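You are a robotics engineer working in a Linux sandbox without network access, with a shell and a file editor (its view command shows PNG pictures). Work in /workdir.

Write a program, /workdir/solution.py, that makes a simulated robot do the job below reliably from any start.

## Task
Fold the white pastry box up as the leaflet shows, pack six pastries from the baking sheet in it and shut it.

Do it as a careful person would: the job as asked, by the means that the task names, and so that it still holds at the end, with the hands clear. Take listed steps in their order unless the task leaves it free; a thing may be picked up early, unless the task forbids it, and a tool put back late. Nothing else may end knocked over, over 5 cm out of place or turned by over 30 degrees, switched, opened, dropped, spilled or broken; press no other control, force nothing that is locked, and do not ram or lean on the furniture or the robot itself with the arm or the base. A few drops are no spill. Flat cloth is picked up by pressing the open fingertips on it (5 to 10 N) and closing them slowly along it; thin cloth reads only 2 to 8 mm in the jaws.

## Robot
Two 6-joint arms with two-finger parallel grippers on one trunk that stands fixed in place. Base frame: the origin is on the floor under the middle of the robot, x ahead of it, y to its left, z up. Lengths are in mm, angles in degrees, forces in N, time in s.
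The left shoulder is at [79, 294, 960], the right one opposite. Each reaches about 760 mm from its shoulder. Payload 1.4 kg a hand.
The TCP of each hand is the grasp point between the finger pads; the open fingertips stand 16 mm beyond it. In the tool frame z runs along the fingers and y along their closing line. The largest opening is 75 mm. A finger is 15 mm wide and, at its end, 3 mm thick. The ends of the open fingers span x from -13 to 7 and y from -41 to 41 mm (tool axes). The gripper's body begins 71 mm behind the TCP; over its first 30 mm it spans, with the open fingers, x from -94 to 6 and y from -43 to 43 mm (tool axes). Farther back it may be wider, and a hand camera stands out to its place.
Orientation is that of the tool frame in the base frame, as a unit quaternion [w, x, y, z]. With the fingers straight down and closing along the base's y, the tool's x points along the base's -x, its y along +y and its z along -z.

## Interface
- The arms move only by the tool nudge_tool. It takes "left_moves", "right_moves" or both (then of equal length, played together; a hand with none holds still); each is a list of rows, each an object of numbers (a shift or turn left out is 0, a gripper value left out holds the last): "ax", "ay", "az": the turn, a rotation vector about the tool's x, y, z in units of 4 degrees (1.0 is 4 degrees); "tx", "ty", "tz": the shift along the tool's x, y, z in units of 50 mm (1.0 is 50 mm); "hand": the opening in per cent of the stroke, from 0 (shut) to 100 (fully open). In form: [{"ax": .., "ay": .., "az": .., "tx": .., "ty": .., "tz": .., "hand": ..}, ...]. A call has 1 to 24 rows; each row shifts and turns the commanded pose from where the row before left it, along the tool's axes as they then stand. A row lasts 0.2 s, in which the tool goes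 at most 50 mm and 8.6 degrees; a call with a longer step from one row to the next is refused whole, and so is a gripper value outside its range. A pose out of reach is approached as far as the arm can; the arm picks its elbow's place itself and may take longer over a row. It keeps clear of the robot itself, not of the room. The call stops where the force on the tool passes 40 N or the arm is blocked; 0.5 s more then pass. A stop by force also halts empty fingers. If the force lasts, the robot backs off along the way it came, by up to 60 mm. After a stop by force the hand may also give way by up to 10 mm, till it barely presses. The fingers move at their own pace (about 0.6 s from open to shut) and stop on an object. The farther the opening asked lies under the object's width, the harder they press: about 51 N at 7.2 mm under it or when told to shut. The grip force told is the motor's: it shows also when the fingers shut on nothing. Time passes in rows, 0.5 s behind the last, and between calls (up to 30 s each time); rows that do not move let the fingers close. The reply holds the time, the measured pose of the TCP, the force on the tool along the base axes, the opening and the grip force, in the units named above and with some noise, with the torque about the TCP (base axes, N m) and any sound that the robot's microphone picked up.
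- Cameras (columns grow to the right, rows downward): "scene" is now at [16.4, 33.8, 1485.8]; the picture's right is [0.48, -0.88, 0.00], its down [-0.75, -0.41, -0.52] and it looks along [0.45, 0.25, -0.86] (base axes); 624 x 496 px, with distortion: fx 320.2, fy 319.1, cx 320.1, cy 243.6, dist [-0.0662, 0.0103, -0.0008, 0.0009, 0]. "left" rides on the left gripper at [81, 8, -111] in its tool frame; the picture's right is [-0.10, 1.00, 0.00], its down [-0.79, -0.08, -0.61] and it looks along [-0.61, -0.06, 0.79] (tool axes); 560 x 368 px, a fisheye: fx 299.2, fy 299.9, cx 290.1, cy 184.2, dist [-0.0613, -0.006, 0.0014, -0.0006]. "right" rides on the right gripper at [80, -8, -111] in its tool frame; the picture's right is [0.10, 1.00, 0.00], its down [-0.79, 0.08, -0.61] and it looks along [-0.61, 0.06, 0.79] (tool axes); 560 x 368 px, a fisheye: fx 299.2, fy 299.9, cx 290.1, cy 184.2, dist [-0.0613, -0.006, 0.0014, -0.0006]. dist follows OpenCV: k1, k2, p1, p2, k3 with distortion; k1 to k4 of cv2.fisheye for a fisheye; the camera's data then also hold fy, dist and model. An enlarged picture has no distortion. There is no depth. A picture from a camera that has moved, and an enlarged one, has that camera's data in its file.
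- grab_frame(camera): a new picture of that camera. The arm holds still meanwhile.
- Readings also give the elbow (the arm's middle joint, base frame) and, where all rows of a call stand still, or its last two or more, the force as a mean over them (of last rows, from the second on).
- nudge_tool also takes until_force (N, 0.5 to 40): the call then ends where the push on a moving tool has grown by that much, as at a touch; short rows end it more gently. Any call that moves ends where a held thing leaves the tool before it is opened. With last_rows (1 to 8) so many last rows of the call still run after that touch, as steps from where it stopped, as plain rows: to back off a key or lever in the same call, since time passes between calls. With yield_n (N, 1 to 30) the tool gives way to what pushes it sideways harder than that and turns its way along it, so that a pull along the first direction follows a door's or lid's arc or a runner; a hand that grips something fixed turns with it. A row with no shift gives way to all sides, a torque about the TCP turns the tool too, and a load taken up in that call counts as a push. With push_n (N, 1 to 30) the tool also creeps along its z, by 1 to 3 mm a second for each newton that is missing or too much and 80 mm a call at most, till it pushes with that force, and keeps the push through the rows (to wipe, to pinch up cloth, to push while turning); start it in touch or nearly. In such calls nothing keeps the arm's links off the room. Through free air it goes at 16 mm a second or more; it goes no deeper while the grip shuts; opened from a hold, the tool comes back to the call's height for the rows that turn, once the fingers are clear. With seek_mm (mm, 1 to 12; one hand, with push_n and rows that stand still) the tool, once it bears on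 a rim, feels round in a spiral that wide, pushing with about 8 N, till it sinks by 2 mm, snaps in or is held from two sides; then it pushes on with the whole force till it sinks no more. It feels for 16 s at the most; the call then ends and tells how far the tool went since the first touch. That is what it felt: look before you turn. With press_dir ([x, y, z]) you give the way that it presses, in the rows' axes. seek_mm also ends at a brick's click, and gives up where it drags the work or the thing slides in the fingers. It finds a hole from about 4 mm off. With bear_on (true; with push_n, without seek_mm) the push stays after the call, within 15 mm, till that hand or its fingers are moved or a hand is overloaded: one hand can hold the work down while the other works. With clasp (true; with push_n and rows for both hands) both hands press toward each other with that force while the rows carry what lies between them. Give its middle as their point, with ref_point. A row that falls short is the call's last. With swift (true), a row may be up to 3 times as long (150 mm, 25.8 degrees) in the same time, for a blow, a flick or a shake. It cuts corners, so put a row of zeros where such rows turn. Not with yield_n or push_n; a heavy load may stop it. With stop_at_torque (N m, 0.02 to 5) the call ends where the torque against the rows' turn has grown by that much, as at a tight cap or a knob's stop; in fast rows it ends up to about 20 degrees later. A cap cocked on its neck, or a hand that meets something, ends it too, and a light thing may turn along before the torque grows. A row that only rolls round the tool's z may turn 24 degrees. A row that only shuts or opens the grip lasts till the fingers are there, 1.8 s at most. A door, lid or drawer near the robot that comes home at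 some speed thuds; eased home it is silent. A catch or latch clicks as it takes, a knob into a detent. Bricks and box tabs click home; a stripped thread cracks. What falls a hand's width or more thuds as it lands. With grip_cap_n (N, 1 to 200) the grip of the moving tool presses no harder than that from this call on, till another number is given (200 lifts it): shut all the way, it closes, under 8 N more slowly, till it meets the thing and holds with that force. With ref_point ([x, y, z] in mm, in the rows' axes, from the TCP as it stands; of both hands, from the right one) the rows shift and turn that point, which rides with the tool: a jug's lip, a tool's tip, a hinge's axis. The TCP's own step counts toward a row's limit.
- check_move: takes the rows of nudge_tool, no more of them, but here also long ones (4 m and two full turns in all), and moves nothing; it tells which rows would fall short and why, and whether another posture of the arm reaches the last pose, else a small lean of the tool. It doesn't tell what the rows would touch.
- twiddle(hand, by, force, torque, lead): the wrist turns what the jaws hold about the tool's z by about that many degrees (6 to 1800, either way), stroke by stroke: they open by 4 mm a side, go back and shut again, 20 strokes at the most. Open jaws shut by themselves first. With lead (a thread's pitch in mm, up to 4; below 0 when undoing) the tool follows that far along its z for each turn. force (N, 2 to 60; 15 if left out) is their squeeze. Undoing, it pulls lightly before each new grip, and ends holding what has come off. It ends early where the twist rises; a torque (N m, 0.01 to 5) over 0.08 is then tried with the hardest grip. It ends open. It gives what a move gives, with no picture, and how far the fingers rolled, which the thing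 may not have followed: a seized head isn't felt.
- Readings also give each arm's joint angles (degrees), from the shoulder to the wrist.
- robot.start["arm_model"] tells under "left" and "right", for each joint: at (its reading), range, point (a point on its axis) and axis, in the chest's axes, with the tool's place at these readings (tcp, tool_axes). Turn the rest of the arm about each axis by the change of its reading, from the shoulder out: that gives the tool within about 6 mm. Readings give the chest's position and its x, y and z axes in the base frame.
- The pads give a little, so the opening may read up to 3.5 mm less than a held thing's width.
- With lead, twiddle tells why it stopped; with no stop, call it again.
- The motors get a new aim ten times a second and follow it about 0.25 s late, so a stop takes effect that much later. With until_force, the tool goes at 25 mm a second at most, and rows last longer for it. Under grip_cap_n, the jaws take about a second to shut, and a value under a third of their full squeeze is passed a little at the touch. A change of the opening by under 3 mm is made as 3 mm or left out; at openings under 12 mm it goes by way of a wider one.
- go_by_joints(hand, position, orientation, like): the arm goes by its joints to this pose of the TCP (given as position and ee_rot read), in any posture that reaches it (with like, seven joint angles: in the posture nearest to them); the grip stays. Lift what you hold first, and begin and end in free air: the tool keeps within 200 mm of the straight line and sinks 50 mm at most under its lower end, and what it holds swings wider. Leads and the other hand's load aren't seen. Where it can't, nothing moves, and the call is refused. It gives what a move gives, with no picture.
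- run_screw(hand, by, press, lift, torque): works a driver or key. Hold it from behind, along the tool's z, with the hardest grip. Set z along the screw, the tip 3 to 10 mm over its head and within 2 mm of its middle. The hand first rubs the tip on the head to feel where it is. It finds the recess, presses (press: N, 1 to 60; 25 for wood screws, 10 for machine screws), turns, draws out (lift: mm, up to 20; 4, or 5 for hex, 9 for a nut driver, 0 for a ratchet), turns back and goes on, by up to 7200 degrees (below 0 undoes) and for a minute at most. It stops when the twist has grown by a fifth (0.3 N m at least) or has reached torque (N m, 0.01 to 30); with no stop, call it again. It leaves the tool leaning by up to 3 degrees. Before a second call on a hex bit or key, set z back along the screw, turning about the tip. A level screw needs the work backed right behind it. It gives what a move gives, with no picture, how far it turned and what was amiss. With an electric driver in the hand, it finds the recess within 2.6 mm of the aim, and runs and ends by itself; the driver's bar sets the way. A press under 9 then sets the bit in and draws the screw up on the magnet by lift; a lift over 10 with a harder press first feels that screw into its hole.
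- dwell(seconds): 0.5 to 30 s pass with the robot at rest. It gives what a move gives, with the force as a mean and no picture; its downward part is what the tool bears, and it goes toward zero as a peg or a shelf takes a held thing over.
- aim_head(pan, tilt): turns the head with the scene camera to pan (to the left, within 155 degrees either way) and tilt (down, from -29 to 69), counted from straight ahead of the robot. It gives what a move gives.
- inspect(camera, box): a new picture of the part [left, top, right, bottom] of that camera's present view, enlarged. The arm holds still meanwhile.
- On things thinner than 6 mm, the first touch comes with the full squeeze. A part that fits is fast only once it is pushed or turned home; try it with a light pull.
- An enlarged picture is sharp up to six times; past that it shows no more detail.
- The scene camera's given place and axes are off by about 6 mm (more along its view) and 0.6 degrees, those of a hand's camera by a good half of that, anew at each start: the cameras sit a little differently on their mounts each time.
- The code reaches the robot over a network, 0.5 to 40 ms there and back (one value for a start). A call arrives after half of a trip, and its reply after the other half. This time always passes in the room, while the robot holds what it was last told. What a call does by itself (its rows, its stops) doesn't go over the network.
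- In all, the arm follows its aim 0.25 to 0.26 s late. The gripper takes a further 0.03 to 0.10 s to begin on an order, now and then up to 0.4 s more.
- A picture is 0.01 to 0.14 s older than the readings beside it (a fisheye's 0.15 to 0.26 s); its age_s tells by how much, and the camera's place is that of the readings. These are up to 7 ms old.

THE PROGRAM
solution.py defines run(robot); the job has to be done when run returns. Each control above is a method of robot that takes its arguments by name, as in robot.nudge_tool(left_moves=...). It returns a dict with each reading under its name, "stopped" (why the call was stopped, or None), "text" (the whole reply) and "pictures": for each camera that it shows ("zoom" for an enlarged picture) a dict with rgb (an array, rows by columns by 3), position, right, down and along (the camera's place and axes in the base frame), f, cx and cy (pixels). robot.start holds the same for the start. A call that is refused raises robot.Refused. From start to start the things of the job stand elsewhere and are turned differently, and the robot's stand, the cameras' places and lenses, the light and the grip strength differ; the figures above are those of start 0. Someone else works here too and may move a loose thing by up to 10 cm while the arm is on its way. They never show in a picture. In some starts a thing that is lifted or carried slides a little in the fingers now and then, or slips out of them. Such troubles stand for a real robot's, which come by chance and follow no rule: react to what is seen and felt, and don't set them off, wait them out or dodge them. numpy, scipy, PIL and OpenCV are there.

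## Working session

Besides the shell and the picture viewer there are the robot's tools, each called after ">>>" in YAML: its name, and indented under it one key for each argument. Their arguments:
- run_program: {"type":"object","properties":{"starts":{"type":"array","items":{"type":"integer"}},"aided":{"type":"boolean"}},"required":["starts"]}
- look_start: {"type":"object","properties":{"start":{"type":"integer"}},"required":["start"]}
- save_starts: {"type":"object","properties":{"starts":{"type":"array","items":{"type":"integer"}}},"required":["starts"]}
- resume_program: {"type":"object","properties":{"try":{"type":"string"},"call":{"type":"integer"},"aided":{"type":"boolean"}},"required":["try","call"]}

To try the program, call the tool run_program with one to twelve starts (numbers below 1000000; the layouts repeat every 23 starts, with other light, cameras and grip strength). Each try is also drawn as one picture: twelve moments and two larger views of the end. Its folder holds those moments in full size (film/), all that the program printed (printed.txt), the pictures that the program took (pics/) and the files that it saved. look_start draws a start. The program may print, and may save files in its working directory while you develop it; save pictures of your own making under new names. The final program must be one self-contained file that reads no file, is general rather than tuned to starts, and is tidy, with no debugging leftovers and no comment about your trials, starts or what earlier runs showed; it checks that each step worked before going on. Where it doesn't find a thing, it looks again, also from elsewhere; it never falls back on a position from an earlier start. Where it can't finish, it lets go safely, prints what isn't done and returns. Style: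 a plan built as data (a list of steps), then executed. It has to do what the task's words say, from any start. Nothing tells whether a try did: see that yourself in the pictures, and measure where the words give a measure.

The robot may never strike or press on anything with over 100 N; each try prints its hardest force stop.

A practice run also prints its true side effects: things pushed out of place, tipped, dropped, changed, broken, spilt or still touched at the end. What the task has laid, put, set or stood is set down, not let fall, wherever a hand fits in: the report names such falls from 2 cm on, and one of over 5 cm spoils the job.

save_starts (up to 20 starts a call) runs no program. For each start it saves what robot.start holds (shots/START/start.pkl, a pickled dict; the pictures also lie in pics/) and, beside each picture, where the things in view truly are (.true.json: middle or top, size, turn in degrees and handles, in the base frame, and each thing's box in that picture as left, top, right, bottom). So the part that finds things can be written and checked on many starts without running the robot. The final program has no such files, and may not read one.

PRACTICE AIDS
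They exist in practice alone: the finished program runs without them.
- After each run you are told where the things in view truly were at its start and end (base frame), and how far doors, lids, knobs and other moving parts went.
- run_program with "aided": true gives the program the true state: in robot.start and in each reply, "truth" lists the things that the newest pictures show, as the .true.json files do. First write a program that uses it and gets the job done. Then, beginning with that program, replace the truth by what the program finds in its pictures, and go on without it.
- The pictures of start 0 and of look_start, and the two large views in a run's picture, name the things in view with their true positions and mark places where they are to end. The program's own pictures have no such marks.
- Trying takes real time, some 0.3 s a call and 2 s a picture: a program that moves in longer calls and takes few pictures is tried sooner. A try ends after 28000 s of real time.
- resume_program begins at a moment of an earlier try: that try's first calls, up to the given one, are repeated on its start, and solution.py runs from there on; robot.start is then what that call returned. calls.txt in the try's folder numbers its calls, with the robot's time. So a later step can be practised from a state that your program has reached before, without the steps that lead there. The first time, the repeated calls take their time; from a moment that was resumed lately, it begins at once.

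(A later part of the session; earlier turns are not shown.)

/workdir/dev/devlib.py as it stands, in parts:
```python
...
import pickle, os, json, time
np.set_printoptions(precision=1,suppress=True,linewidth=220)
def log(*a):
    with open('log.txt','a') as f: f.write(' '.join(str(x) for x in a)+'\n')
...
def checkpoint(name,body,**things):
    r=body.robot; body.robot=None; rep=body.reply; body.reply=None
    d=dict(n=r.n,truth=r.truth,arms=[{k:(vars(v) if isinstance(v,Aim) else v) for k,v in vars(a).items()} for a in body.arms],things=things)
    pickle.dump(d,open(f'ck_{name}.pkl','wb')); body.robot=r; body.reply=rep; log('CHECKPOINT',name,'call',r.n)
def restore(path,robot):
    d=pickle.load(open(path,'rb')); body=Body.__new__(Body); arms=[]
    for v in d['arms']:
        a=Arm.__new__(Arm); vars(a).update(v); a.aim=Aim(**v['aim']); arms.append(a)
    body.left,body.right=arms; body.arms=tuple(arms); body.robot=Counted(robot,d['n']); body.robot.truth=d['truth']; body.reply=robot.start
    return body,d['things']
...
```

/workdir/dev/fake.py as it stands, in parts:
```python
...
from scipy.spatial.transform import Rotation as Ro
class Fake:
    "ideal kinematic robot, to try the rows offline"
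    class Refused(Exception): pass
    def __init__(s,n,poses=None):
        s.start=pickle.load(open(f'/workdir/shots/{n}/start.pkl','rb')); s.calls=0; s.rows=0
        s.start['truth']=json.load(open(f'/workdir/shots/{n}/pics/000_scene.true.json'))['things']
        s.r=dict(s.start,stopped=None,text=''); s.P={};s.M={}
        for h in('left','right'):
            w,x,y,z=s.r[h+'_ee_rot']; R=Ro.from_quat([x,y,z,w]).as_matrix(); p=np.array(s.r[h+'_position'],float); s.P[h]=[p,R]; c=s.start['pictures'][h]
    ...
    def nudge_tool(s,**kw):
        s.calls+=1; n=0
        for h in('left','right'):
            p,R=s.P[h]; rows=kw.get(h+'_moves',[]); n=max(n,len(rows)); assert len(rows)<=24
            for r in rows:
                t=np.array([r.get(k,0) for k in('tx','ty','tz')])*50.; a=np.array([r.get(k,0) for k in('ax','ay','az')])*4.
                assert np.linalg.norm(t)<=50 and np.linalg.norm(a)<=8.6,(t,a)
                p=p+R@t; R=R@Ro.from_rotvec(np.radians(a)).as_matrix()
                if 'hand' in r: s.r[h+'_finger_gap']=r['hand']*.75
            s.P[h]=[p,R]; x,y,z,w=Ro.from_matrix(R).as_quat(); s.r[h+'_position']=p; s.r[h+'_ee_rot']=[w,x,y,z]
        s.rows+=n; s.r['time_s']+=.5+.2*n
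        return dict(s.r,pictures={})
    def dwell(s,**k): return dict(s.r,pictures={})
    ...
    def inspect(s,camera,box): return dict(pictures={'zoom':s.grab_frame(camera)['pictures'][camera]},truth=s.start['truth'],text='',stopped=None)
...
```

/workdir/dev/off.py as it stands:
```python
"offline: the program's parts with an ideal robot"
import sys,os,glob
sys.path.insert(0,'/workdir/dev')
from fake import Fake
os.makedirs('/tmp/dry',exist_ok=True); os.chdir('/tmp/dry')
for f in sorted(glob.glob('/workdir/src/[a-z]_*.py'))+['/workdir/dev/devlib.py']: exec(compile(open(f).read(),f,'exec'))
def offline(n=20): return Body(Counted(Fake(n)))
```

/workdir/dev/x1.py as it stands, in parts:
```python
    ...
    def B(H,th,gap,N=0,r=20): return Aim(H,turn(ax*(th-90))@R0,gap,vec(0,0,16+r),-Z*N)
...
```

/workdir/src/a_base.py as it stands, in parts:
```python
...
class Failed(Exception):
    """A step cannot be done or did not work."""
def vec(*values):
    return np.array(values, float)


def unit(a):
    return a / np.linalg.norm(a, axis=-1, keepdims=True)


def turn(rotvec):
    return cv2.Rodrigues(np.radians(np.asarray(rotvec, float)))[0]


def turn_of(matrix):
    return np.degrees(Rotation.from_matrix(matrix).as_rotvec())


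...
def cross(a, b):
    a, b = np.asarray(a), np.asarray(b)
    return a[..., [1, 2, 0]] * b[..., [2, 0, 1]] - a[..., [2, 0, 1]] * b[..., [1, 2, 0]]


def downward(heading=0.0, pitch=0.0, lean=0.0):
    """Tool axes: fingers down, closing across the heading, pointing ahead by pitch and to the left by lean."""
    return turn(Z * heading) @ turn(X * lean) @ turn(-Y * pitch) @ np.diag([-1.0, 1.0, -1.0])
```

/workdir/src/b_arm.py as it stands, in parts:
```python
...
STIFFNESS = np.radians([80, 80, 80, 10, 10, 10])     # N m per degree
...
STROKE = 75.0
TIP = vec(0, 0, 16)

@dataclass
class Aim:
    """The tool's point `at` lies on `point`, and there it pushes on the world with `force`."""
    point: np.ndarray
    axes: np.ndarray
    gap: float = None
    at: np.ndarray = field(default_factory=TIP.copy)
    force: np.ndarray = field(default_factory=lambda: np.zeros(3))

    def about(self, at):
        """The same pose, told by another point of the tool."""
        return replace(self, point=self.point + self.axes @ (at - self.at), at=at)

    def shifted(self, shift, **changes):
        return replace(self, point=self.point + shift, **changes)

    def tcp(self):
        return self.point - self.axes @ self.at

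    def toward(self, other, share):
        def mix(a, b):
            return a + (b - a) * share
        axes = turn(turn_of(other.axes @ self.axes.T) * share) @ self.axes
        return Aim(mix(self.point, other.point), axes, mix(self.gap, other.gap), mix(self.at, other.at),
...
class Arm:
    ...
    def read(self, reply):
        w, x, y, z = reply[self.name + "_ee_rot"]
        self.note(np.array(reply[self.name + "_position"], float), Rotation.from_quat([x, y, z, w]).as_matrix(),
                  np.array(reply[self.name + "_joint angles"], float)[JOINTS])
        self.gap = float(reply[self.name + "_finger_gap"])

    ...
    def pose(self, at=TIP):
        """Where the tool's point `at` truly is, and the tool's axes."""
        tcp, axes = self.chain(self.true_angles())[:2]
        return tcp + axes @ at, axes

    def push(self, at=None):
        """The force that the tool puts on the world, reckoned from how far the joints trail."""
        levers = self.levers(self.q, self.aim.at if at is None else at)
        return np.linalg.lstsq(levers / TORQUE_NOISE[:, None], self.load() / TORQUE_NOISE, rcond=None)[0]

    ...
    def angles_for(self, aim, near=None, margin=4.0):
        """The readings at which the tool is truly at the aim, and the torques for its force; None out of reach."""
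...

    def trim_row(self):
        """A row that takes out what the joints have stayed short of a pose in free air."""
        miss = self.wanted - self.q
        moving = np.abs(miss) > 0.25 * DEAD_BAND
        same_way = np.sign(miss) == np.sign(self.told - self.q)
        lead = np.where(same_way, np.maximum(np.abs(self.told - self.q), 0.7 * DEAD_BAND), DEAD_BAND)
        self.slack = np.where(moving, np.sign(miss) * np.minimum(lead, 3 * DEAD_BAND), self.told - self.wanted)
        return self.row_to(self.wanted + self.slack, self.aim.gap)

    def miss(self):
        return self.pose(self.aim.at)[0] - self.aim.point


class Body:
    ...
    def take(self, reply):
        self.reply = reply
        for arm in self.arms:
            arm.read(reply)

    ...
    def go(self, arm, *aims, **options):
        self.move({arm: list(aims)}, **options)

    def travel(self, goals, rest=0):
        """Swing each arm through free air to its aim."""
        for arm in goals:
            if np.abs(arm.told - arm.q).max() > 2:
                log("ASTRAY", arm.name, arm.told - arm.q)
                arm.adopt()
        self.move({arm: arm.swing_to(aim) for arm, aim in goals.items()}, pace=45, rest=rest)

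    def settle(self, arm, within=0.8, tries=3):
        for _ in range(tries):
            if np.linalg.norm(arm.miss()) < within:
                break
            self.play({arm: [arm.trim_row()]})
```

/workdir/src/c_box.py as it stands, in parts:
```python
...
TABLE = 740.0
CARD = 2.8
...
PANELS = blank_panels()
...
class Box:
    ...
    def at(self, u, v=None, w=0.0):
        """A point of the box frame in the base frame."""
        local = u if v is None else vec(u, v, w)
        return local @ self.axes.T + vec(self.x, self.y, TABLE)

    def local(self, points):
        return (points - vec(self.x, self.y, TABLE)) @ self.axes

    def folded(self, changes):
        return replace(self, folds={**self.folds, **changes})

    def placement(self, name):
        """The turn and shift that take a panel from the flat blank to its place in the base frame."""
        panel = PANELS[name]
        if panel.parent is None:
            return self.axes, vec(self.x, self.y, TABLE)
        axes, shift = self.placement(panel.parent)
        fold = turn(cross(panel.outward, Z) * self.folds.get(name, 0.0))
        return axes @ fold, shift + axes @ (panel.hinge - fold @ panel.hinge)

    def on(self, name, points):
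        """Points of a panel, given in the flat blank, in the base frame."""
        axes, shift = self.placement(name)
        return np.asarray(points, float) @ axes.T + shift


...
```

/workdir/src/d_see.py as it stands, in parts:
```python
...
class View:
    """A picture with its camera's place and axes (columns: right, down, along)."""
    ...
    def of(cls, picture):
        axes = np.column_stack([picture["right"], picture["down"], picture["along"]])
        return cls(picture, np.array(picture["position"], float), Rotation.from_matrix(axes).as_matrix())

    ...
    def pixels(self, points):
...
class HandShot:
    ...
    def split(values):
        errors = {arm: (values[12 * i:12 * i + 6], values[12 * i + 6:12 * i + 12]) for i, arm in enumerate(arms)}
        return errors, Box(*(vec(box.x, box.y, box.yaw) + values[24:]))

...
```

```bash
cd /workdir; cut -c1-200 $(ls -d runs/* | tail -1)/log.txt
```

```text
TEST left side left
lift 80.3 gap 35.5 grip 0.0 load [ -1.   49.   22.  -20.4  -7.1   3.9] {'left side': 15.4} ([400.0, 192.0, 741.0], -70.0, 0)
away 82.9 gap 60.0 grip 0.1 load [ 3.4 -1.6  5.5 -0.6 -1.5  0.7] {'left side': 15.4} ([400.0, 192.0, 742.0], -70.0, 0)
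lift 91.1 gap 48.8 grip 0.0 load [  3.5  36.9  13.6 -14.7  -6.6   3.3] {'left side': 51.1} ([402.0, 190.0, 741.0], -70.0, 0)
away 93.7 gap 70.9 grip 0.0 load [ 1.6  0.7  3.8  0.1 -1.4  0.5] {'left side': 21.2} ([402.0, 190.0, 742.0], -70.0, 0)
lift 101.7 gap 47.1 grip 1.7 load [  4.5  42.2  10.2 -14.1  -5.1   3.2] {'left side': 70.3} ([402.0, 191.0, 741.0], -70.0, 0)
away 104.3 gap 69.3 grip 0.1 load [ 2.9  1.   0.3  0.1 -1.5  0.7] {'left side': 32.4} ([402.0, 191.0, 742.0], -70.0, 0)
pinch 111.6 gap 2.5 grip 29.4 load [-2.9  0.4 -9.   0.3  3.3 -0.7] {'left side': 41.9} ([403.0, 192.0, 742.0], -70.0, 0)
over 110 115.2 gap 2.5 grip 29.2 load [ 3.4  5.7  4.4 -2.3 -0.7  1.4] {'left side': 108.2} ([383.0, 263.0, 742.0], -70.0, 0)
away 119.7 gap 59.7 grip 0.1 load [-1.3 -2.8  7.  -0.5  0.8 -0.2] {'left side': 53.5} ([382.0, 262.0, 742.0], -70.0, 0)
pinch 125.5 gap 2.5 grip 25.5 load [-1.2 -5.5 -7.8  1.4  0.5 -0.6] {'left side': 52.6} ([382.0, 261.0, 742.0], -70.0, 0)
over 110 128.3 gap 2.5 grip 25.5 load [ 1.9  3.5  6.1 -2.7 -1.   0.7] {'left side': 108.6} ([382.0, 262.0, 742.0], -70.0, 0)
away 132.8 gap 59.9 grip 0.1 load [ 0.6  0.6  8.  -1.   0.6 -0.1] {'left side': 56.2} ([381.0, 263.0, 742.0], -70.0, 0)
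pinch 138.3 gap 2.3 grip 24.2 load [-1.  -3.4 -4.6  0.8  0.5 -0.5] {'left side': 55.5} ([381.0, 262.0, 742.0], -70.0, 0)
over 110 140.9 gap 2.3 grip 24.7 load [ 4.  12.4  1.8 -2.1 -1.   1. ] {'left side': 108.2} ([382.0, 263.0, 742.0], -70.0, 0)
held 5 146.5 gap 2.3 grip 24.4 load [ 3.1 12.   1.6 -2.1 -1.   1.1] {'left side': 108.3} ([382.0, 263.0, 742.0], -70.0, 0)
away 151.1 gap 59.7 grip 0.0 load [ 2.8 -2.3 11.4 -1.3  0.5  0.2] {'left side': 62.6} ([381.0, 264.0, 742.0], -70.0, 0)
pinch 156.8 gap 2.5 grip 26.1 load [-0.7 -7.4 -4.3  0.3  0.3 -0.1] {'left side': 62.0} ([382.0, 263.0, 742.0], -70.0, 0)
over 110 159.2 gap 2.5 grip 26.3 load [ 5.8  4.9  4.8 -2.9 -1.1  1.3] {'left side': 108.7} ([382.0, 264.0, 742.0], -70.0, 0)
held 15 174.8 gap 2.5 grip 26.0 load [ 4.5  3.7  6.3 -2.8 -1.1  1.2] {'left side': 108.8} ([382.0, 264.0, 742.0], -70.0, 0)
away 179.3 gap 60.0 grip 0.1 load [ 2.2 -1.4 11.2 -1.   0.4  0.3] {'left side': 63.9} ([381.0, 264.0, 742.0], -70.0, 0)
pinch 184.4 gap 2.5 grip 24.6 load [ 2.3 -8.2 -0.5 -0.   0.4  0.1] {'left side': 62.9} ([382.0, 264.0, 742.0], -70.0, 0)
over 110 186.8 gap 2.5 grip 24.9 load [ 6.8  4.2  8.  -3.3 -1.7  1.6] {'left side': 109.0} ([381.0, 266.0, 742.0], -71.0, 0)
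held 40 227.9 gap 2.5 grip 25.3 load [ 3.9  2.4  9.4 -3.3 -1.8  1.4] {'left side': 109.3} ([381.0, 265.0, 741.0], -71.0, 0)
away 232.4 gap 59.9 grip 0.1 load [ 1.4  1.5  8.7 -1.1  0.4  0.4] {'left side': 64.3} ([380.0, 265.0, 742.0], -71.0, 0)
pinch 238.1 gap 2.3 grip 23.8 load [ 1.4 -5.5 -2.8  0.3  0.4  0.1] {'left side': 63.4} ([381.0, 265.0, 742.0], -70.0, 0)
over 110 240.5 gap 2.3 grip 24.5 load [ 3.2 12.2 -1.4 -2.  -1.8  1.5] {'left side': 108.8} ([380.0, 264.0, 742.0], -71.0, 0)
held 120 362.7 gap 2.3 grip 23.9 load [-0.7  7.2  4.7 -2.5 -2.1  1.1] {'left side': 109.2} ([381.0, 264.0, 741.0], -70.0, 0)
away 367.2 gap 60.4 grip 0.1 load [ 1.7 -6.8 16.3 -1.5  0.1  0. ] {'left side': 64.3} ([381.0, 264.0, 742.0], -70.0, 0)
pinch 372.5 gap 2.3 grip 24.6 load [-3.6 -5.7 -1.1  0.2  0.2 -0.5] {'left side': 63.8} ([382.0, 262.0, 742.0], -70.0, 0)
over 130 375.5 gap 2.5 grip 24.5 load [ 4.1  6.9  7.8 -5.9 -3.1  1.9] {'left side': 128.9} ([380.0, 264.0, 741.0], -70.0, 0)
away 380.0 gap 59.7 grip 0.0 load [ 0.8 -1.   5.6 -0.4  0.3 -0.1] {'left side': 68.6} ([380.0, 262.0, 742.0], -70.0, 0)
pinch 385.7 gap 2.5 grip 24.9 load [ 0.1 -5.7 -4.5  0.   0.2 -0.1] {'left side': 68.2} ([381.0, 261.0, 742.0], -70.0, 0)
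over 130 388.5 gap 2.5 grip 24.9 load [ 5.  18.  -9.8 -3.9 -2.4  3.1] {'left side': 128.4} ([381.0, 264.0, 742.0], -71.0, 0)
held 30 419.1 gap 2.5 grip 25.4 load [ 3.  17.5 -9.9 -3.8 -2.6  3. ] {'left side': 128.8} ([381.0, 263.0, 741.0], -71.0, 0)
away 423.6 gap 59.7 grip 0.0 load [ 2.2  3.2  0.2 -0.2  0.3  0.5] {'left side': 76.5} ([381.0, 264.0, 742.0], -71.0, 0)
pinch 429.3 gap 2.5 grip 24.4 load [  1.   -4.3 -10.7   1.2   0.4   0.2] {'left side': 75.9} ([382.0, 264.0, 742.0], -70.0, 0)
over 145 432.3 gap 3.2 grip 29.3 load [ 6.3 18.6 -3.6 -6.7 -2.6  2.8] {'left side': 139.5, 'left back ear': -4.1, 'left front ear': -4.2} ([382.0, 262.0, 741.0], -71.0, 0)
away 436.8 gap 60.0 grip 0.1 load [ 4.1 -2.8  1.8  0.3 -0.2  0.3] {'left side': 79.0, 'left back ear': -1.0, 'left front ear': -1.0} ([381.0, 262.0, 742.0], -71.0, 0)
pinch 442.6 gap 2.5 grip 25.1 load [-1.4 -4.4 -6.5  0.7  0.2 -0.3] {'left side': 78.6, 'left back ear': -1.0, 'left front ear': -1.0} ([382.0, 260.0, 742.0], -70.0, 0)
over 145 445.7 gap 3.0 grip 28.7 load [ 3.9 23.8 -8.7 -6.  -3.   2.7] {'left side': 139.6, 'left back ear': -4.5, 'left front ear': -4.5} ([382.0, 262.0, 741.0], -70.0, 0)
held 30 476.2 gap 2.5 grip 25.4 load [ 2.3 21.1 -5.7 -6.  -2.8  2.4] {'left side': 142.3, 'left back ear': -13.4, 'left front ear': -13.1} ([382.0, 261.0, 741.0], -70.0, 0)
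away 480.8 gap 59.7 grip 0.1 load [ 0.6  9.1 -8.8  0.5  0.4 -0.2] {'left side': 85.0, 'left back ear': -1.0, 'left front ear': -0.9} ([379.0, 264.0, 742.0], -71.0, 0)
later 511.3 gap 59.7 grip 0.2 load [-1.  10.4 -6.8  0.2  0.3 -0.2] {'left side': 85.0, 'left back ear': -1.0, 'left front ear': -0.9} ([379.0, 264.0, 742.0], -71.0, 0)
({'left side': 85.0, 'left front ear': -0.9, 'left back ear': -1.0}, ([379.0, 264.0, 742.0], -71.0, 0))
```

```bash
cd /workdir; cat > /tmp/t.py <<'EOF'
exec(open('/workdir/dev/off.py').read())
b=offline(); L=b.left
print('max tilt (closing line in the tilt plane); rows: radius, cols: lean azimuth from radial; flip A/B')
print('     '+' '.join(f'{p:7d}' for p in range(0,181,20)))
for r in range(200,661,40):
    row=[]
    for psi in range(0,181,20):
        d=turn(Z*psi)@X; s=[]
        for flip in(90,-90):
            ok=[]
            for t in range(0,71,5):
                a=Aim(vec(60+r,300,760),turn(cross(Z,d)*t)@downward(psi+flip),0)
                if L.angles_for(a,None,3) is not None: ok.append(t)
            s.append(ok)
        u=sorted(set(s[0])|set(s[1])); row.append(f'{u[0]:3d}-{u[-1]:<3d}' if u else '   -   ')
    print(r,' ',*row)
EOF
python3 /tmp/t.py; cat dev/v8.py
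```

```text
max tilt (closing line in the tilt plane); rows: radius, cols: lean azimuth from radial; flip A/B
           0      20      40      60      80     100     120     140     160     180
200     0-55    0-55    0-65    0-70    0-70    0-70    0-70    0-70    0-30    0-20 
240     0-45    0-50    0-55    0-65    0-70    0-70    0-70    0-70    0-45    0-30 
280     0-40    0-45    0-50    0-60    0-70    0-70    0-70    0-70    0-60    0-40 
320     0-35    0-35    0-45    0-55    0-70    0-70    0-70    0-70    0-60    0-50 
360     0-30    0-30    0-35    0-40    0-55    0-70    0-70    0-70    0-65    0-55 
400     0-20    0-25    0-30    0-30    0-45    0-70    0-70    0-70    0-65    0-60 
440     0-15    0-20    0-15    0-20    0-35    0-65    0-70    0-70    0-70    0-65 
480     0-10    0-10    0-5     0-5     0-10    0-55    0-70    0-70    0-70    0-70 
520     0-0     0-5      -       -       -       -     15-70    5-70    0-70    0-70 
560      -       -       -       -       -       -     40-70   20-70    5-70   10-70 
600      -       -       -       -       -       -       -     35-70   15-70   20-70 
640      -       -       -       -       -       -       -     50-70   25-70   25-70 
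from vis0 import *
ims=[]
for s in range(23):
    c=loadpic(f'../shots/{s}/pics/000_scene')
    ys=np.arange(750,-550,-4.); xs=np.arange(900,50,-4.)
    Y,X=np.meshgrid(ys,xs); P=np.stack([X.ravel(),Y.ravel(),0*X.ravel()+740],-1)
    uv=project(c,P).astype(np.float32).reshape(*X.shape,2)
    im=cv2.remap(c['rgb'],uv[...,0],uv[...,1],cv2.INTER_LINEAR)
    im=np.clip(im*(150/np.percentile(im,80)),0,255).astype(np.uint8)
    px=lambda p:np.round(np.stack([(750-p[...,1])/4,(900-p[...,0])/4],-1)).astype(np.int32)
    for t in json.load(open(f'../shots/{s}/pics/000_scene.true.json'))['things']:
        if t['name']=='white pastry box':
            B=rotv([0,0,t['yaw']])
            for p in px(EP@B.T+t['centre']): cv2.circle(im,tuple(p),0,(255,0,0))
        if t['name']=='baking sheet':
            B=rotv([0,0,t['yaw']]); cv2.polylines(im,[px(np.array([[130,90,0],[-130,90,0],[-130,-90,0],[130,-90,0]])@B.T+t['centre'])],True,(0,255,255))
    for x in(200,400,600):
        for y in(-400,-200,0,200,400,600): cv2.circle(im,tuple(px(np.array([x,y]))),1,(0,255,0) if y else (255,255,0),-1)
    cv2.putText(im,str(s),(3,14),0,.5,(255,255,0)); ims.append(im)
ims+= [0*ims[0]]*2
W=np.vstack([np.hstack(ims[i:i+5]) for i in range(0,25,5)]); cv2.imwrite('/tmp/m.png',W[...,::-1]); print(W.shape)
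```

```bash
cd /workdir/dev; sed -e 's/np.arange(750,-550,-4.)/np.arange(1100,-500,-5.)/; s/np.arange(900,50,-4.)/np.arange(1100,50,-5.)/; s/(750-p\[...,1\])\/4,(900-p\[...,0\])\/4/(1100-p[...,1])\/5,(1100-p[...,0])\/5/; s/for x in(200,400,600)/for x in(200,400,600,800)/; s/(-400,-200,0,200,400,600)/(-400,-200,0,200,400,600,800)/' v8.py > v9.py; python3 v9.py
```

```text
(1050, 1600, 3)
```

View /tmp/m.png

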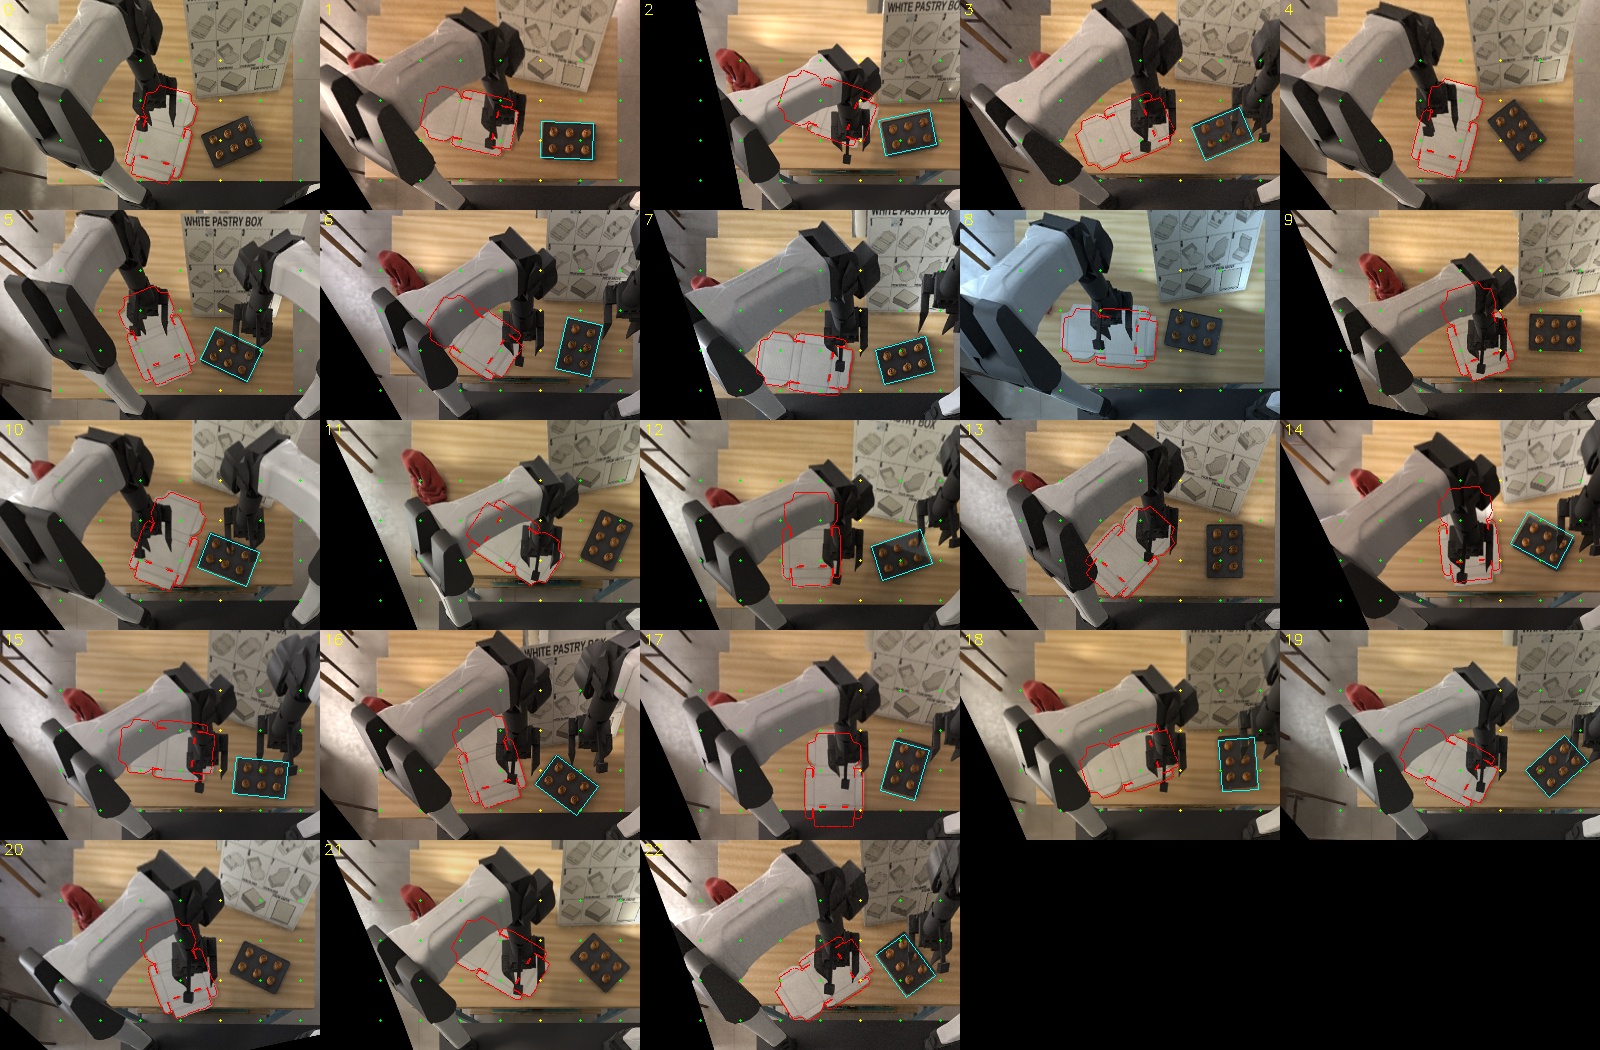

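```bash
cd /workdir; python3 - <<'EOF'
s=open('src/a_base.py').read()
s=s.replace('''def downward(heading''','''def frame(along, closing):
    """Tool axes with the fingers along one direction, closing as near to the other as can be."""
    z = unit(along)
    x = unit(cross(closing, z))
    return np.column_stack([x, cross(z, x), z])


def downward(heading''')
open('src/a_base.py','w').write(s)

s=open('src/b_arm.py').read()
a=s.index('    def trim_row'); b=s.index('    def miss')
s=s[:a]+'''    def margin(self, aims):
        """How far the joints stay from their ends on the way through the aims; below 0 where one is out of reach."""
        least, near = 90.0, None
        for aim in aims:
            found = self.angles_for(aim, near, 0.0)
            if found is None:
                return -1.0
            near = found[0]
            told = near + found[1] / STIFFNESS
            least = min(least, *(np.minimum(near, told) - self.range[:, 0]), *(self.range[:, 1] - np.maximum(near, told)))
        return least

    def best(self, options, aims_of):
        """The option whose aims keep the joints farthest from their ends."""
        margins = [self.margin(aims_of(option)) for option in options]
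        if max(margins) < 2:
            raise Failed(f"the {self.name} hand cannot reach {aims_of(options[0])[0].point.round()}")
        return options[int(np.argmax(np.minimum(margins, 14)))]

'''+s[b:]
s=s[:s.index('\n    def settle')]
open('src/b_arm.py','w').write(s)

s=open('src/c_box.py').read()
s=s.replace('''@dataclass
class Box:''','''@dataclass
class Crease:
    """A crease in the base frame; a panel at 0 degrees lies `out` from it and at 90 degrees `up`."""
    origin: np.ndarray
    out: np.ndarray
    up: np.ndarray

    @property
    def axis(self):
        return cross(self.out, self.up)

    def way(self, angle):
        return np.cos(np.radians(angle)) * self.out + np.sin(np.radians(angle)) * self.up

    def point(self, angle, radius):
        return self.origin + radius * self.way(angle)

    def slid(self, along):
        return replace(self, origin=self.origin + along * self.axis)


@dataclass
class Box:''')
s=s.replace('''    def on(self, name, points):''','''    def crease(self, name):
        panel = PANELS[name]
        axes, shift = self.placement(panel.parent)
        return Crease(axes @ panel.hinge + shift, axes @ panel.outward, axes @ Z)

    def fold(self, name):
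        return self.folds.get(name, 0.0)

    def on(self, name, points):''')
s=s.replace("self.folds.get(name, 0.0))\n        return axes @ fold","self.fold(name))\n        return axes @ fold")
open('src/c_box.py','w').write(s)
EOF
cat >> dev/devlib.py <<'EOF'
def exact_box(things,folds):
    "pose from the true pivots"
    t=things['white pastry box']; v=vec(t['centre'][0],t['centre'][1],t['yaw'])
    def res(p):
        b=Box(*p,folds); r=[*(p-v)*vec(1,1,1)]
        for k,h in things.items():
            if k in PANELS and 'pivot' in h and PANELS[k].parent in('base',):
                c=b.crease(k); d=np.array(h['pivot'])-c.origin; r+=[d[0],d[1]]
        return r
    return Box(*least_squares(res,v).x,folds)
class Oracle:
    "the true state in the gauge of the calibration"
    def __init__(s,body,scene,calibrated,true): s.body=body; s.scene=scene; s.cal=calibrated; s.true=true; s.box=calibrated; s.n=0
    def look(s,tag=''):
        r=s.body.robot; u=s.scene.pixels(s.box.at(0,60,30)); h=115
        r.inspect(camera='scene',box=[int(u[0]-h),int(u[1]-h*.8),int(u[0]+h),int(u[1]+h*.8)])
        folds={k:v['now'] for k,v in r.truth.items() if 'now' in v and k in PANELS}
        t=exact_box(r.fresh if 'white pastry box' in r.fresh else r.truth,folds); p=s.cal.at(s.true.local(vec(t.x,t.y,TABLE)))
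        s.box=Box(p[0],p[1],t.yaw+s.cal.yaw-s.true.yaw,folds)
        short=lambda k:''.join(w[0] for w in k.split())
        log(f'[{r.n} {s.body.reply["time_s"]:.0f}s] {tag}:',vec(s.box.x,s.box.y,s.box.yaw),'tilt',r.truth['white pastry box']['tilt'],' '.join(f'{short(k)}{"" if k in r.fresh else "?"}={v:.0f}' for k,v in folds.items() if abs(v)>1.5))
        return s.box
EOF
cat > src/e_fold.py <<'EOF'


# ---------------------------------------------------------------- moves of the hands

HOVER = TABLE + 110


def finger(side, gap):
    return TIP + Y * side * gap / 2


def above(aim, height=HOVER):
    return aim.shifted(Z * max(height - aim.point[2], 0), force=np.zeros(3))


def park_aim(arm):
    return Aim(vec(290, arm.side * 520, TABLE + 200), downward(arm.side * 35, 15), STROKE)


class Job:
    def __init__(self, body, eyes):
        self.body, self.eyes = body, eyes
        self.left, self.right = body.arms

    def rise(self, arm, height=HOVER):
        self.body.go(arm, above(arm.aim, height))

    def park(self, arm):
        self.body.travel({arm: park_aim(arm)})

    def hold_still(self, seconds):
        self.body.take(self.body.robot.dwell(seconds=seconds))

    def press(self, arm, aim):
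        """Come down gently on the aim's point and take up its force."""
        free = replace(aim, force=np.zeros(3))
        self.body.go(arm, free.shifted(Z * 9))
        self.body.go(arm, free, aim, pace=6)

    def unpress(self, arm, height=HOVER):
        """Take the force off where the hand now is, then lift it."""
        here = replace(arm.aim, point=arm.pose(arm.aim.at)[0])
        self.body.go(arm, replace(here, force=np.zeros(3)).shifted(Z * 2), pace=15)
        self.rise(arm, height)

    def slide(self, box, poses, spot=(0, 20)):
        """Drag the box through the poses with two fingertips pressed on its base."""
        arm = self.left

        def aims(option):
            heading, pitch = option
            return [Aim(pose.at(*spot, CARD), downward(pose.yaw + heading, pitch), 64, force=-Z * 9) for pose in [box] + poses]

        path = aims(arm.best([(heading, pitch) for pitch in (0, 15, -15, 30, -30) for heading in range(0, 360, 30)], aims))
        self.body.travel({arm: above(path[0])})
        self.press(arm, path[0])
        for before, aim in zip(path, path[1:]):
            self.body.go(arm, aim, pace=20)
            log('  slide', arm.miss(), 'F', arm.push(), turn_of(arm.pose()[1] @ aim.axes.T))
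        self.unpress(arm)

    def lever(self, crease, length, angle):
        """Prise a panel up by its edge while the other fingertip holds the card down behind its crease."""
        arm = self.left
        back, grip, force, tilt = (8.5, 15, 19, 33) if angle < 5 else (22, 11, 15, 32)
        anchor = crease.origin - back * crease.out + Z * (CARD / 2 + 1)
        span = back + length * np.cos(np.radians(angle))
        wide = min(STROKE, span + 9)

        def aim(side, lean, gap, spread, push):
            axes = turn(crease.axis * lean) @ frame(-Z, side * crease.out)
            return Aim(anchor, axes, gap, finger(-side, spread), -Z * push)

        side = arm.best([1, -1], lambda way: [aim(way, lean, wide, wide, force) for lean in (-4, tilt)])
        self.body.travel({arm: above(aim(side, -4, wide, wide, 0), TABLE + 70)})
        self.press(arm, aim(side, -4, wide, wide, force))
        self.body.go(arm, aim(side, -3, span - 15, span, force), rest=2, grip_cap_n=grip)
        try:
            self.body.go(arm, aim(side, tilt, span - 15, span - back / 2.5, force), pace=30 if angle < 5 else 14)
            self.body.go(arm, aim(side, tilt, wide, wide, 0.6 * force), aim(side, tilt, wide, wide, 0), pace=15, rest=1)
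        except Failed as e:
            log(e)
            self.body.go(arm, replace(arm.aim, gap=wide), rest=2)
        self.rise(arm, TABLE + 70)

    def pinch(self, arm, aim, grip=25):
        """Go in along the fingers and shut them on the card."""
        self.body.go(arm, aim.shifted(-aim.axes[:, 2] * 30), aim, pace=20)
        self.body.go(arm, replace(aim, gap=0), rest=4, grip_cap_n=grip)
        log('  pinch', arm.gap, arm.miss())
        if not 1.2 < arm.gap < 6:
            raise Failed("the fingers missed the card")

    def bend(self, crease, length, angle, to, seconds=10):
        """Pinch a panel, fold it past its place with the crease pressed on the table, and let it spring back."""
        arm, depth = self.left, 13

        def aim(side, fold, gap=0, push=0, off=0):
            return Aim(crease.origin, frame(-crease.way(fold), side * crease.way(fold + 90)), gap,
                       TIP + Z * (length - depth + off), -Z * push)

        def entry(side, fold):
            return Aim(crease.point(angle, length), aim(side, fold).axes, 26, TIP - Z * depth)

        def aims(option):
            side, first = option
            return [entry(side, first).shifted(crease.way(first) * 30), entry(side, first), aim(side, 90, 0, 4), aim(side, to, 0, 4)]

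        side, first = arm.best([(side, max(angle, least)) for least in (45, 52, 60) for side in (1, -1)], aims)
        self.body.travel({arm: above(entry(side, first).shifted(crease.way(first) * 30), TABLE + 70)})
        self.pinch(arm, entry(side, first))
        self.body.go(arm, aim(side, first, 0, 3), aim(side, 90, 0, 4), aim(side, to, 0, 4), pace=20)
        self.hold_still(seconds)
        self.eyes.look('bent')
        rest = 0.59 * to + 8
        self.body.go(arm, aim(side, rest, 0, 2), aim(side, rest), pace=20)
        self.body.go(arm, aim(side, rest, 45), aim(side, rest, 45), aim(side, rest, 45), aim(side, rest, 45, off=50))

    def fold_side(self, name):
        for _ in range(6):
            box = self.eyes.look(name)
            crease = box.crease(name)
            crease = crease.slid(-25 * np.sign(crease.axis @ (crease.origin - self.left.points[0])))
            if box.fold(name) >= 20:
                break
            self.lever(crease, 43.1, box.fold(name))
        self.bend(crease, 43.1, box.fold(name), 139)
        self.rise(self.left)

    def hold(self, arm, box, spots, force=12):
        """Press the box on the table with both fingertips, the hand leaning toward its own shoulder."""
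        def aims(option):
            spot, pitch, swing, side = option
            point = box.at(*spot, CARD)
            away = turn(Z * swing) @ unit((point - arm.points[0]) * vec(1, 1, 0))
            axes = frame(away * np.sin(np.radians(pitch)) - Z * np.cos(np.radians(pitch)), side * cross(Z, away))
            low = TIP + X * (6 if axes[2, 0] < 0 else -5)
            aim = Aim(point, axes, 50, low, -Z * force)
            return [above(aim), aim]

        options = [(spot, pitch, swing, side) for spot in spots for pitch in (35, 30, 38) for swing in (0, 15, -15) for side in (1, -1)]
        over, aim = aims(arm.best(options, aims))
        self.body.travel({arm: over})
        self.press(arm, aim)
        log('  hold', arm.miss(), 'F', arm.push())

    def twist(self, box, name, radius, top, to, seconds=8):
        """Pinch a panel from above and roll the hand about its upright crease."""
        arm, crease, angle = self.left, box.crease(name), box.fold(name)
        upward = crease.axis * np.sign(crease.axis[2])
        origin = crease.origin + upward * top

        def aim(side, fold, gap=0, off=0):
            axes = frame(-upward, side * crease.way(fold + 90))
            return Aim(origin + radius * crease.way(fold) + upward * off, axes, gap, TIP - Z * 13)

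        def arc(side, first, last):
            return [aim(side, fold) for fold in np.linspace(first, last, 2 + int(abs(last - first) / 14))]

        side = arm.best([1, -1], lambda way: [aim(way, angle, 0, 60)] + arc(way, angle, to)[::2] + [aim(way, to)])
        self.body.travel({arm: aim(side, angle, 24, 60)})
        self.pinch(arm, aim(side, angle, 24))
        self.body.go(arm, *arc(side, angle, to), pace=20)
        self.hold_still(seconds)
        self.eyes.look('twisted')
        rest = 0.59 * to + 5
        self.body.go(arm, *arc(side, to, rest), pace=20)
        self.body.go(arm, aim(side, rest, 24), aim(side, rest, 24), aim(side, rest, 24), aim(side, rest, 24, 60))
EOF
sed -i '/^def park_aim/d;/^def finger/d' dev/xc.py
cat > dev/x2.py <<'EOF'
def resume(path,robot):
    body,th=restore(path,robot)
    eyes=Oracle(body,View.of(th['scene']),Box(*th['box']),Box(*th.get('true',(400,192,-70)))); eyes.box=Box(*th.get('now',th['box']))
    return Job(body,eyes)
def save(name,job):
    e=job.eyes; p=lambda b:(b.x,b.y,b.yaw)
    checkpoint(name,job.body,scene=e.scene.lens,box=p(e.cal),true=p(e.true),now=p(e.box))
def run(robot):
    job=resume('/workdir/runs/020_start20/ck_cal.pkl',robot); e=job.eyes
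    box=e.look('start')
    job.slide(box,[Box(400,290,-70),Box(400,290,-92)]); e.look('slid')
    for n in('right side','left side'): job.fold_side(n)
    box=e.look('sides'); save('sides',job)
    job.slide(box,[Box(400,290,-60),Box(390,260,-30),Box(380,220,-5)]); box=e.look('slid')
    save('A',job)
    job.hold(job.right,box,[(-55,-125)])
    for n in('right back ear','left back ear','right front ear'):
        job.twist(e.look(n),n,32,19,152)
    job.park(job.left); job.unpress(job.right); box=e.look('3 ears')
    job.hold(job.right,box,[(60,-150)])
    job.twist(e.look('last'),'left front ear',32,19,152)
    job.park(job.left); job.unpress(job.right); job.park(job.right); e.look('ears'); save('ears',job)
EOF
sed -i 's/src\/\[a-d\]_/src\/[a-z]_/' dev/mk; dev/mk xc.py x2.py
```

```text
built
```

```bash
cd /workdir; python3 - <<'EOF'
s=open('src/e_fold.py').read()
s=s.replace('''    def __init__(self, body, eyes):
        self.body, self.eyes = body, eyes
        self.left, self.right = body.arms
''','''    def __init__(self, body, eyes, box):
        self.body, self.eyes, self.box = body, eyes, box
        self.left, self.right = body.arms

    def look(self, tag=''):
        self.box = self.eyes.look(self.box, tag)
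        return self.box

    def expect(self, name, angle):
        self.box = self.box.folded({name: angle})
''')
s=s.replace("def slide(self, box, poses, spot=(0, 20)):","def slide(self, poses, spot=(0, 20)):").replace("for pose in [box] + poses]","for pose in [self.box] + poses]")
s=s.replace('''aim.axes.T))
        self.unpress(arm)''','''aim.axes.T))
        self.unpress(arm)
        self.box = replace(poses[-1], folds=self.box.folds)''')
s=s.replace("self.eyes.look(","self.look(").replace("self.box = self.look(self.box, tag)","self.box = self.eyes.look(self.box, tag)")
s=s.replace('''            self.lever(crease, 43.1, box.fold(name))
''','''            self.lever(crease, 43.1, box.fold(name))
            self.expect(name, box.fold(name) + 14)
''').replace('''box.fold(name), 139)
''','''box.fold(name), 139)
        self.expect(name, 82)
''')
s=s.replace("def hold(self, arm, box, spots","def hold(self, arm, spots").replace("point = box.at(*spot, CARD)","point = self.box.at(*spot, CARD)")
s=s.replace("def twist(self, box, name,","def twist(self, name,").replace("self.left, box.crease(name), box.fold(name)","self.left, self.box.crease(name), self.box.fold(name)")
s=s.replace('''aim(side, rest, 24, 60))
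''','''aim(side, rest, 24, 60))
        self.expect(name, 0.59 * to)
''')
open('src/e_fold.py','w').write(s)
s=open('dev/devlib.py').read()
s=s.replace("""    def look(s,tag=''):
        r=s.body.robot; u=s.scene.pixels(s.box.at(0,60,30)); h=115""","""    def look(s,prior,tag=''):
        if DRY: log('look',tag); return prior
        r=s.body.robot; u=s.scene.pixels(prior.at(0,60,30)); h=115""").replace("np.set_printoptions","DRY=os.getcwd()=='/tmp/dry'\nnp.set_printoptions")
open('dev/devlib.py','w').write(s)
s=open('dev/fake.py').read()
s=s.replace("""            p,R=s.P[h]; rows=kw.get(h+'_moves',[]);""","""            p,R=s.P[h]; rows=kw.get(h+'_moves',[]); track[h]=[(p,R)];""").replace("s.calls+=1; n=0","s.calls+=1; n=0; track={}")
s=s.replace("r['hand']*.75","max(2.5,r['hand']*.75)\n                track[h].append((p,R))")
s=s.replace("        s.rows+=n;","""        worst=[1e9]*3
        for i in range(1,n+1):
            pts={}
            for h in track:
                p,R=track[h][min(i,len(track[h])-1)]; pts[h]=hand_points(s.r[h+'_finger_gap'])@R.T+p; P=pts[h]; B=P[hand_points(0)[:,2]<-30]
                worst[1]=min(worst[1],B[:,2].min()-740); worst[2]=min(worst[2],np.maximum(P[:,0]-150,P[:,2]-895).min())
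            worst[0]=min(worst[0],cKDTree(pts['left']).query(pts['right'])[0].min())
        if worst[0]<25 or worst[1]<8 or worst[2]<15:
            with open('log.txt','a') as f: f.write(f'  !! call {s.calls}: hands {worst[0]:.0f} table {worst[1]:.0f} plate {worst[2]:.0f}\\n')
        s.rows+=n;""")
s=s.replace("class Fake:","""from scipy.spatial import cKDTree
import functools
@functools.lru_cache(200)
def _hp(gap):
    P=[]
    for z in np.arange(16,-72,-7.):
        x0=np.interp(-z,[-16,12,58,71],[-5,-28,-85,-90]); t=np.interp(-z,[-16,12,55],[2.5,6,25])
        P+=[(x,sd*(gap/2+y),z) for x in np.linspace(x0,6,7) for y in(0,t) for sd in(1,-1)]
    P+=[(x,y,z) for x in np.linspace(-94,6,8) for y in np.linspace(-45,45,7) for z in(-71,-90,-110,-135)]
    P+=[(-44+45*np.cos(a),45*np.sin(a),z) for a in np.arange(0,6.28,.4) for z in np.arange(-140,-300,-15.)]
    P+=[(88+x,y,-120+z) for x in(-18,0,18) for y in(-25,0,25) for z in(-18,0,18)]+[(x,0,-160+x/2.2) for x in range(0,80,10)]
    return np.array(P,float)
def hand_points(gap): return _hp(round(gap))
class Fake:""")
open('dev/fake.py','w').write(s)
EOF
cat > dev/xr.py <<'EOF'
def resume(path,robot):
    body,th=restore(path,robot)
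    eyes=Oracle(body,View.of(th['scene']),Box(*th['box']),Box(*th.get('true',(400,192,-70))))
    return Job(body,eyes,Box(*th.get('now',th['box']),th.get('folds',{})))
def save(name,job):
    e=job.eyes; p=lambda b:(b.x,b.y,b.yaw)
    checkpoint(name,job.body,scene=e.scene.lens,box=p(e.cal),true=p(e.true),now=p(job.box),folds=job.box.folds)
EOF
cat > dev/x2.py <<'EOF'
def run(robot):
    job=resume('/workdir/runs/020_start20/ck_cal.pkl',robot)
    job.look('start')
    job.slide([Box(400,290,-70),Box(400,290,-92)]); job.look('slid')
    for n in('right side','left side'): job.fold_side(n)
    job.look('sides'); save('sides',job)
    job.slide([Box(400,290,-60),Box(390,260,-30),Box(380,220,-5)]); job.look('slid')
    save('A',job)
    job.hold(job.right,[(-55,-135)])
    for n in('right back ear','left back ear','right front ear'):
        job.look(n); job.twist(n,30,19,152)
    job.rise(job.left,TABLE+150); job.unpress(job.right); job.look('3 ears')
    job.hold(job.right,[(65,-140)])
    job.look('last'); job.twist('left front ear',30,19,152)
    job.park(job.left); job.unpress(job.right); job.park(job.right); job.look('ears'); save('ears',job)
EOF
dev/mk xr.py x2.py; python3 dev/fake.py 20; cat /tmp/dry/log.txt
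```

```text
built
look start
  slide [-13.5  -5.  -17.7] F [-0.2  0.2  0.2] [-2.3  2.2 -0.1]
  slide [-18.1  -7.4 -17.9] F [-0.2  0.4 -0.4] [-2.3  3.2 -0.5]
look slid
look right side
  !! call 11: hands 556 table 7 plate 95
  !! call 13: hands 602 table -3 plate 95
  !! call 14: hands 638 table 5 plate 95
look right side
  !! call 20: hands 614 table 6 plate 95
look right side
  pinch 2.5 [-1.5  3.8 -4.2]
look bent
look left side
  !! call 34: hands 668 table -2 plate 95
  !! call 35: hands 662 table 6 plate 95
look left side
  !! call 41: hands 658 table 6 plate 95
look left side
  pinch 2.5 [-1.7 -3.8 -4.2]
look bent
look sides
CHECKPOINT sides call 93
  slide [-11.9  -4.8 -19.7] F [0.3 0.1 0.4] [-2.   2.6  0.6]
  slide [ -6.9  -3.8 -15.9] F [-0.3  0.2 -0.3] [-0.9  0.7  0.1]
  slide [ -4.8   0.8 -14.8] F [-0.3 -0.  -0.2] [0.5 0.2 0.1]
look slid
CHECKPOINT A call 101
  !! call 61: hands 85 table -5 plate 23
  hold [-43.8 -66.2 -55.4] F [-0.1  0.   2. ]
look right back ear
  !! call 62: hands 171 table -5 plate 23
  !! call 63: hands 197 table -5 plate 23
  !! call 64: hands 197 table -5 plate 23
  pinch 2.5 [-2.3  2.7 -5.4]
  !! call 65: hands 156 table -5 plate 23
look twisted
  !! call 66: hands 153 table -5 plate 23
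  !! call 67: hands 207 table -5 plate 23
look left back ear
  !! call 68: hands 154 table -5 plate 23
  !! call 69: hands 129 table -5 plate 23
  !! call 70: hands 129 table -5 plate 23
  pinch 2.5 [-3.1 -1.6 -3.2]
  !! call 71: hands 74 table -5 plate 23
look twisted
  !! call 72: hands 74 table -5 plate 23
  !! call 73: hands 153 table -5 plate 23
look right front ear
  !! call 74: hands 106 table -5 plate 23
  !! call 75: hands 115 table -5 plate 23
  !! call 76: hands 116 table -5 plate 23
  pinch 2.5 [-3.1 -1.7 -5.6]
  !! call 77: hands 61 table -5 plate 23
look twisted
  !! call 78: hands 101 table -5 plate 23
  !! call 79: hands 101 table -5 plate 23Traceback (most recent call last):
  File "/workdir/dev/fake.py", line 68, in <module>
    t=time.time(); run(f); print('dry ok',f.calls,'calls',f.rows,'rows',round(f.r['time_s']),'s; cpu',round(time.time()-t,1))
                   ~~~^^^
  File "<string>", line 925, in run
  File "<string>", line 696, in rise
  File "<string>", line 328, in go
  File "<string>", line 320, in move
  File "<string>", line 235, in rows_to
Failed: the left hand cannot reach [460. 142. 868.]
```

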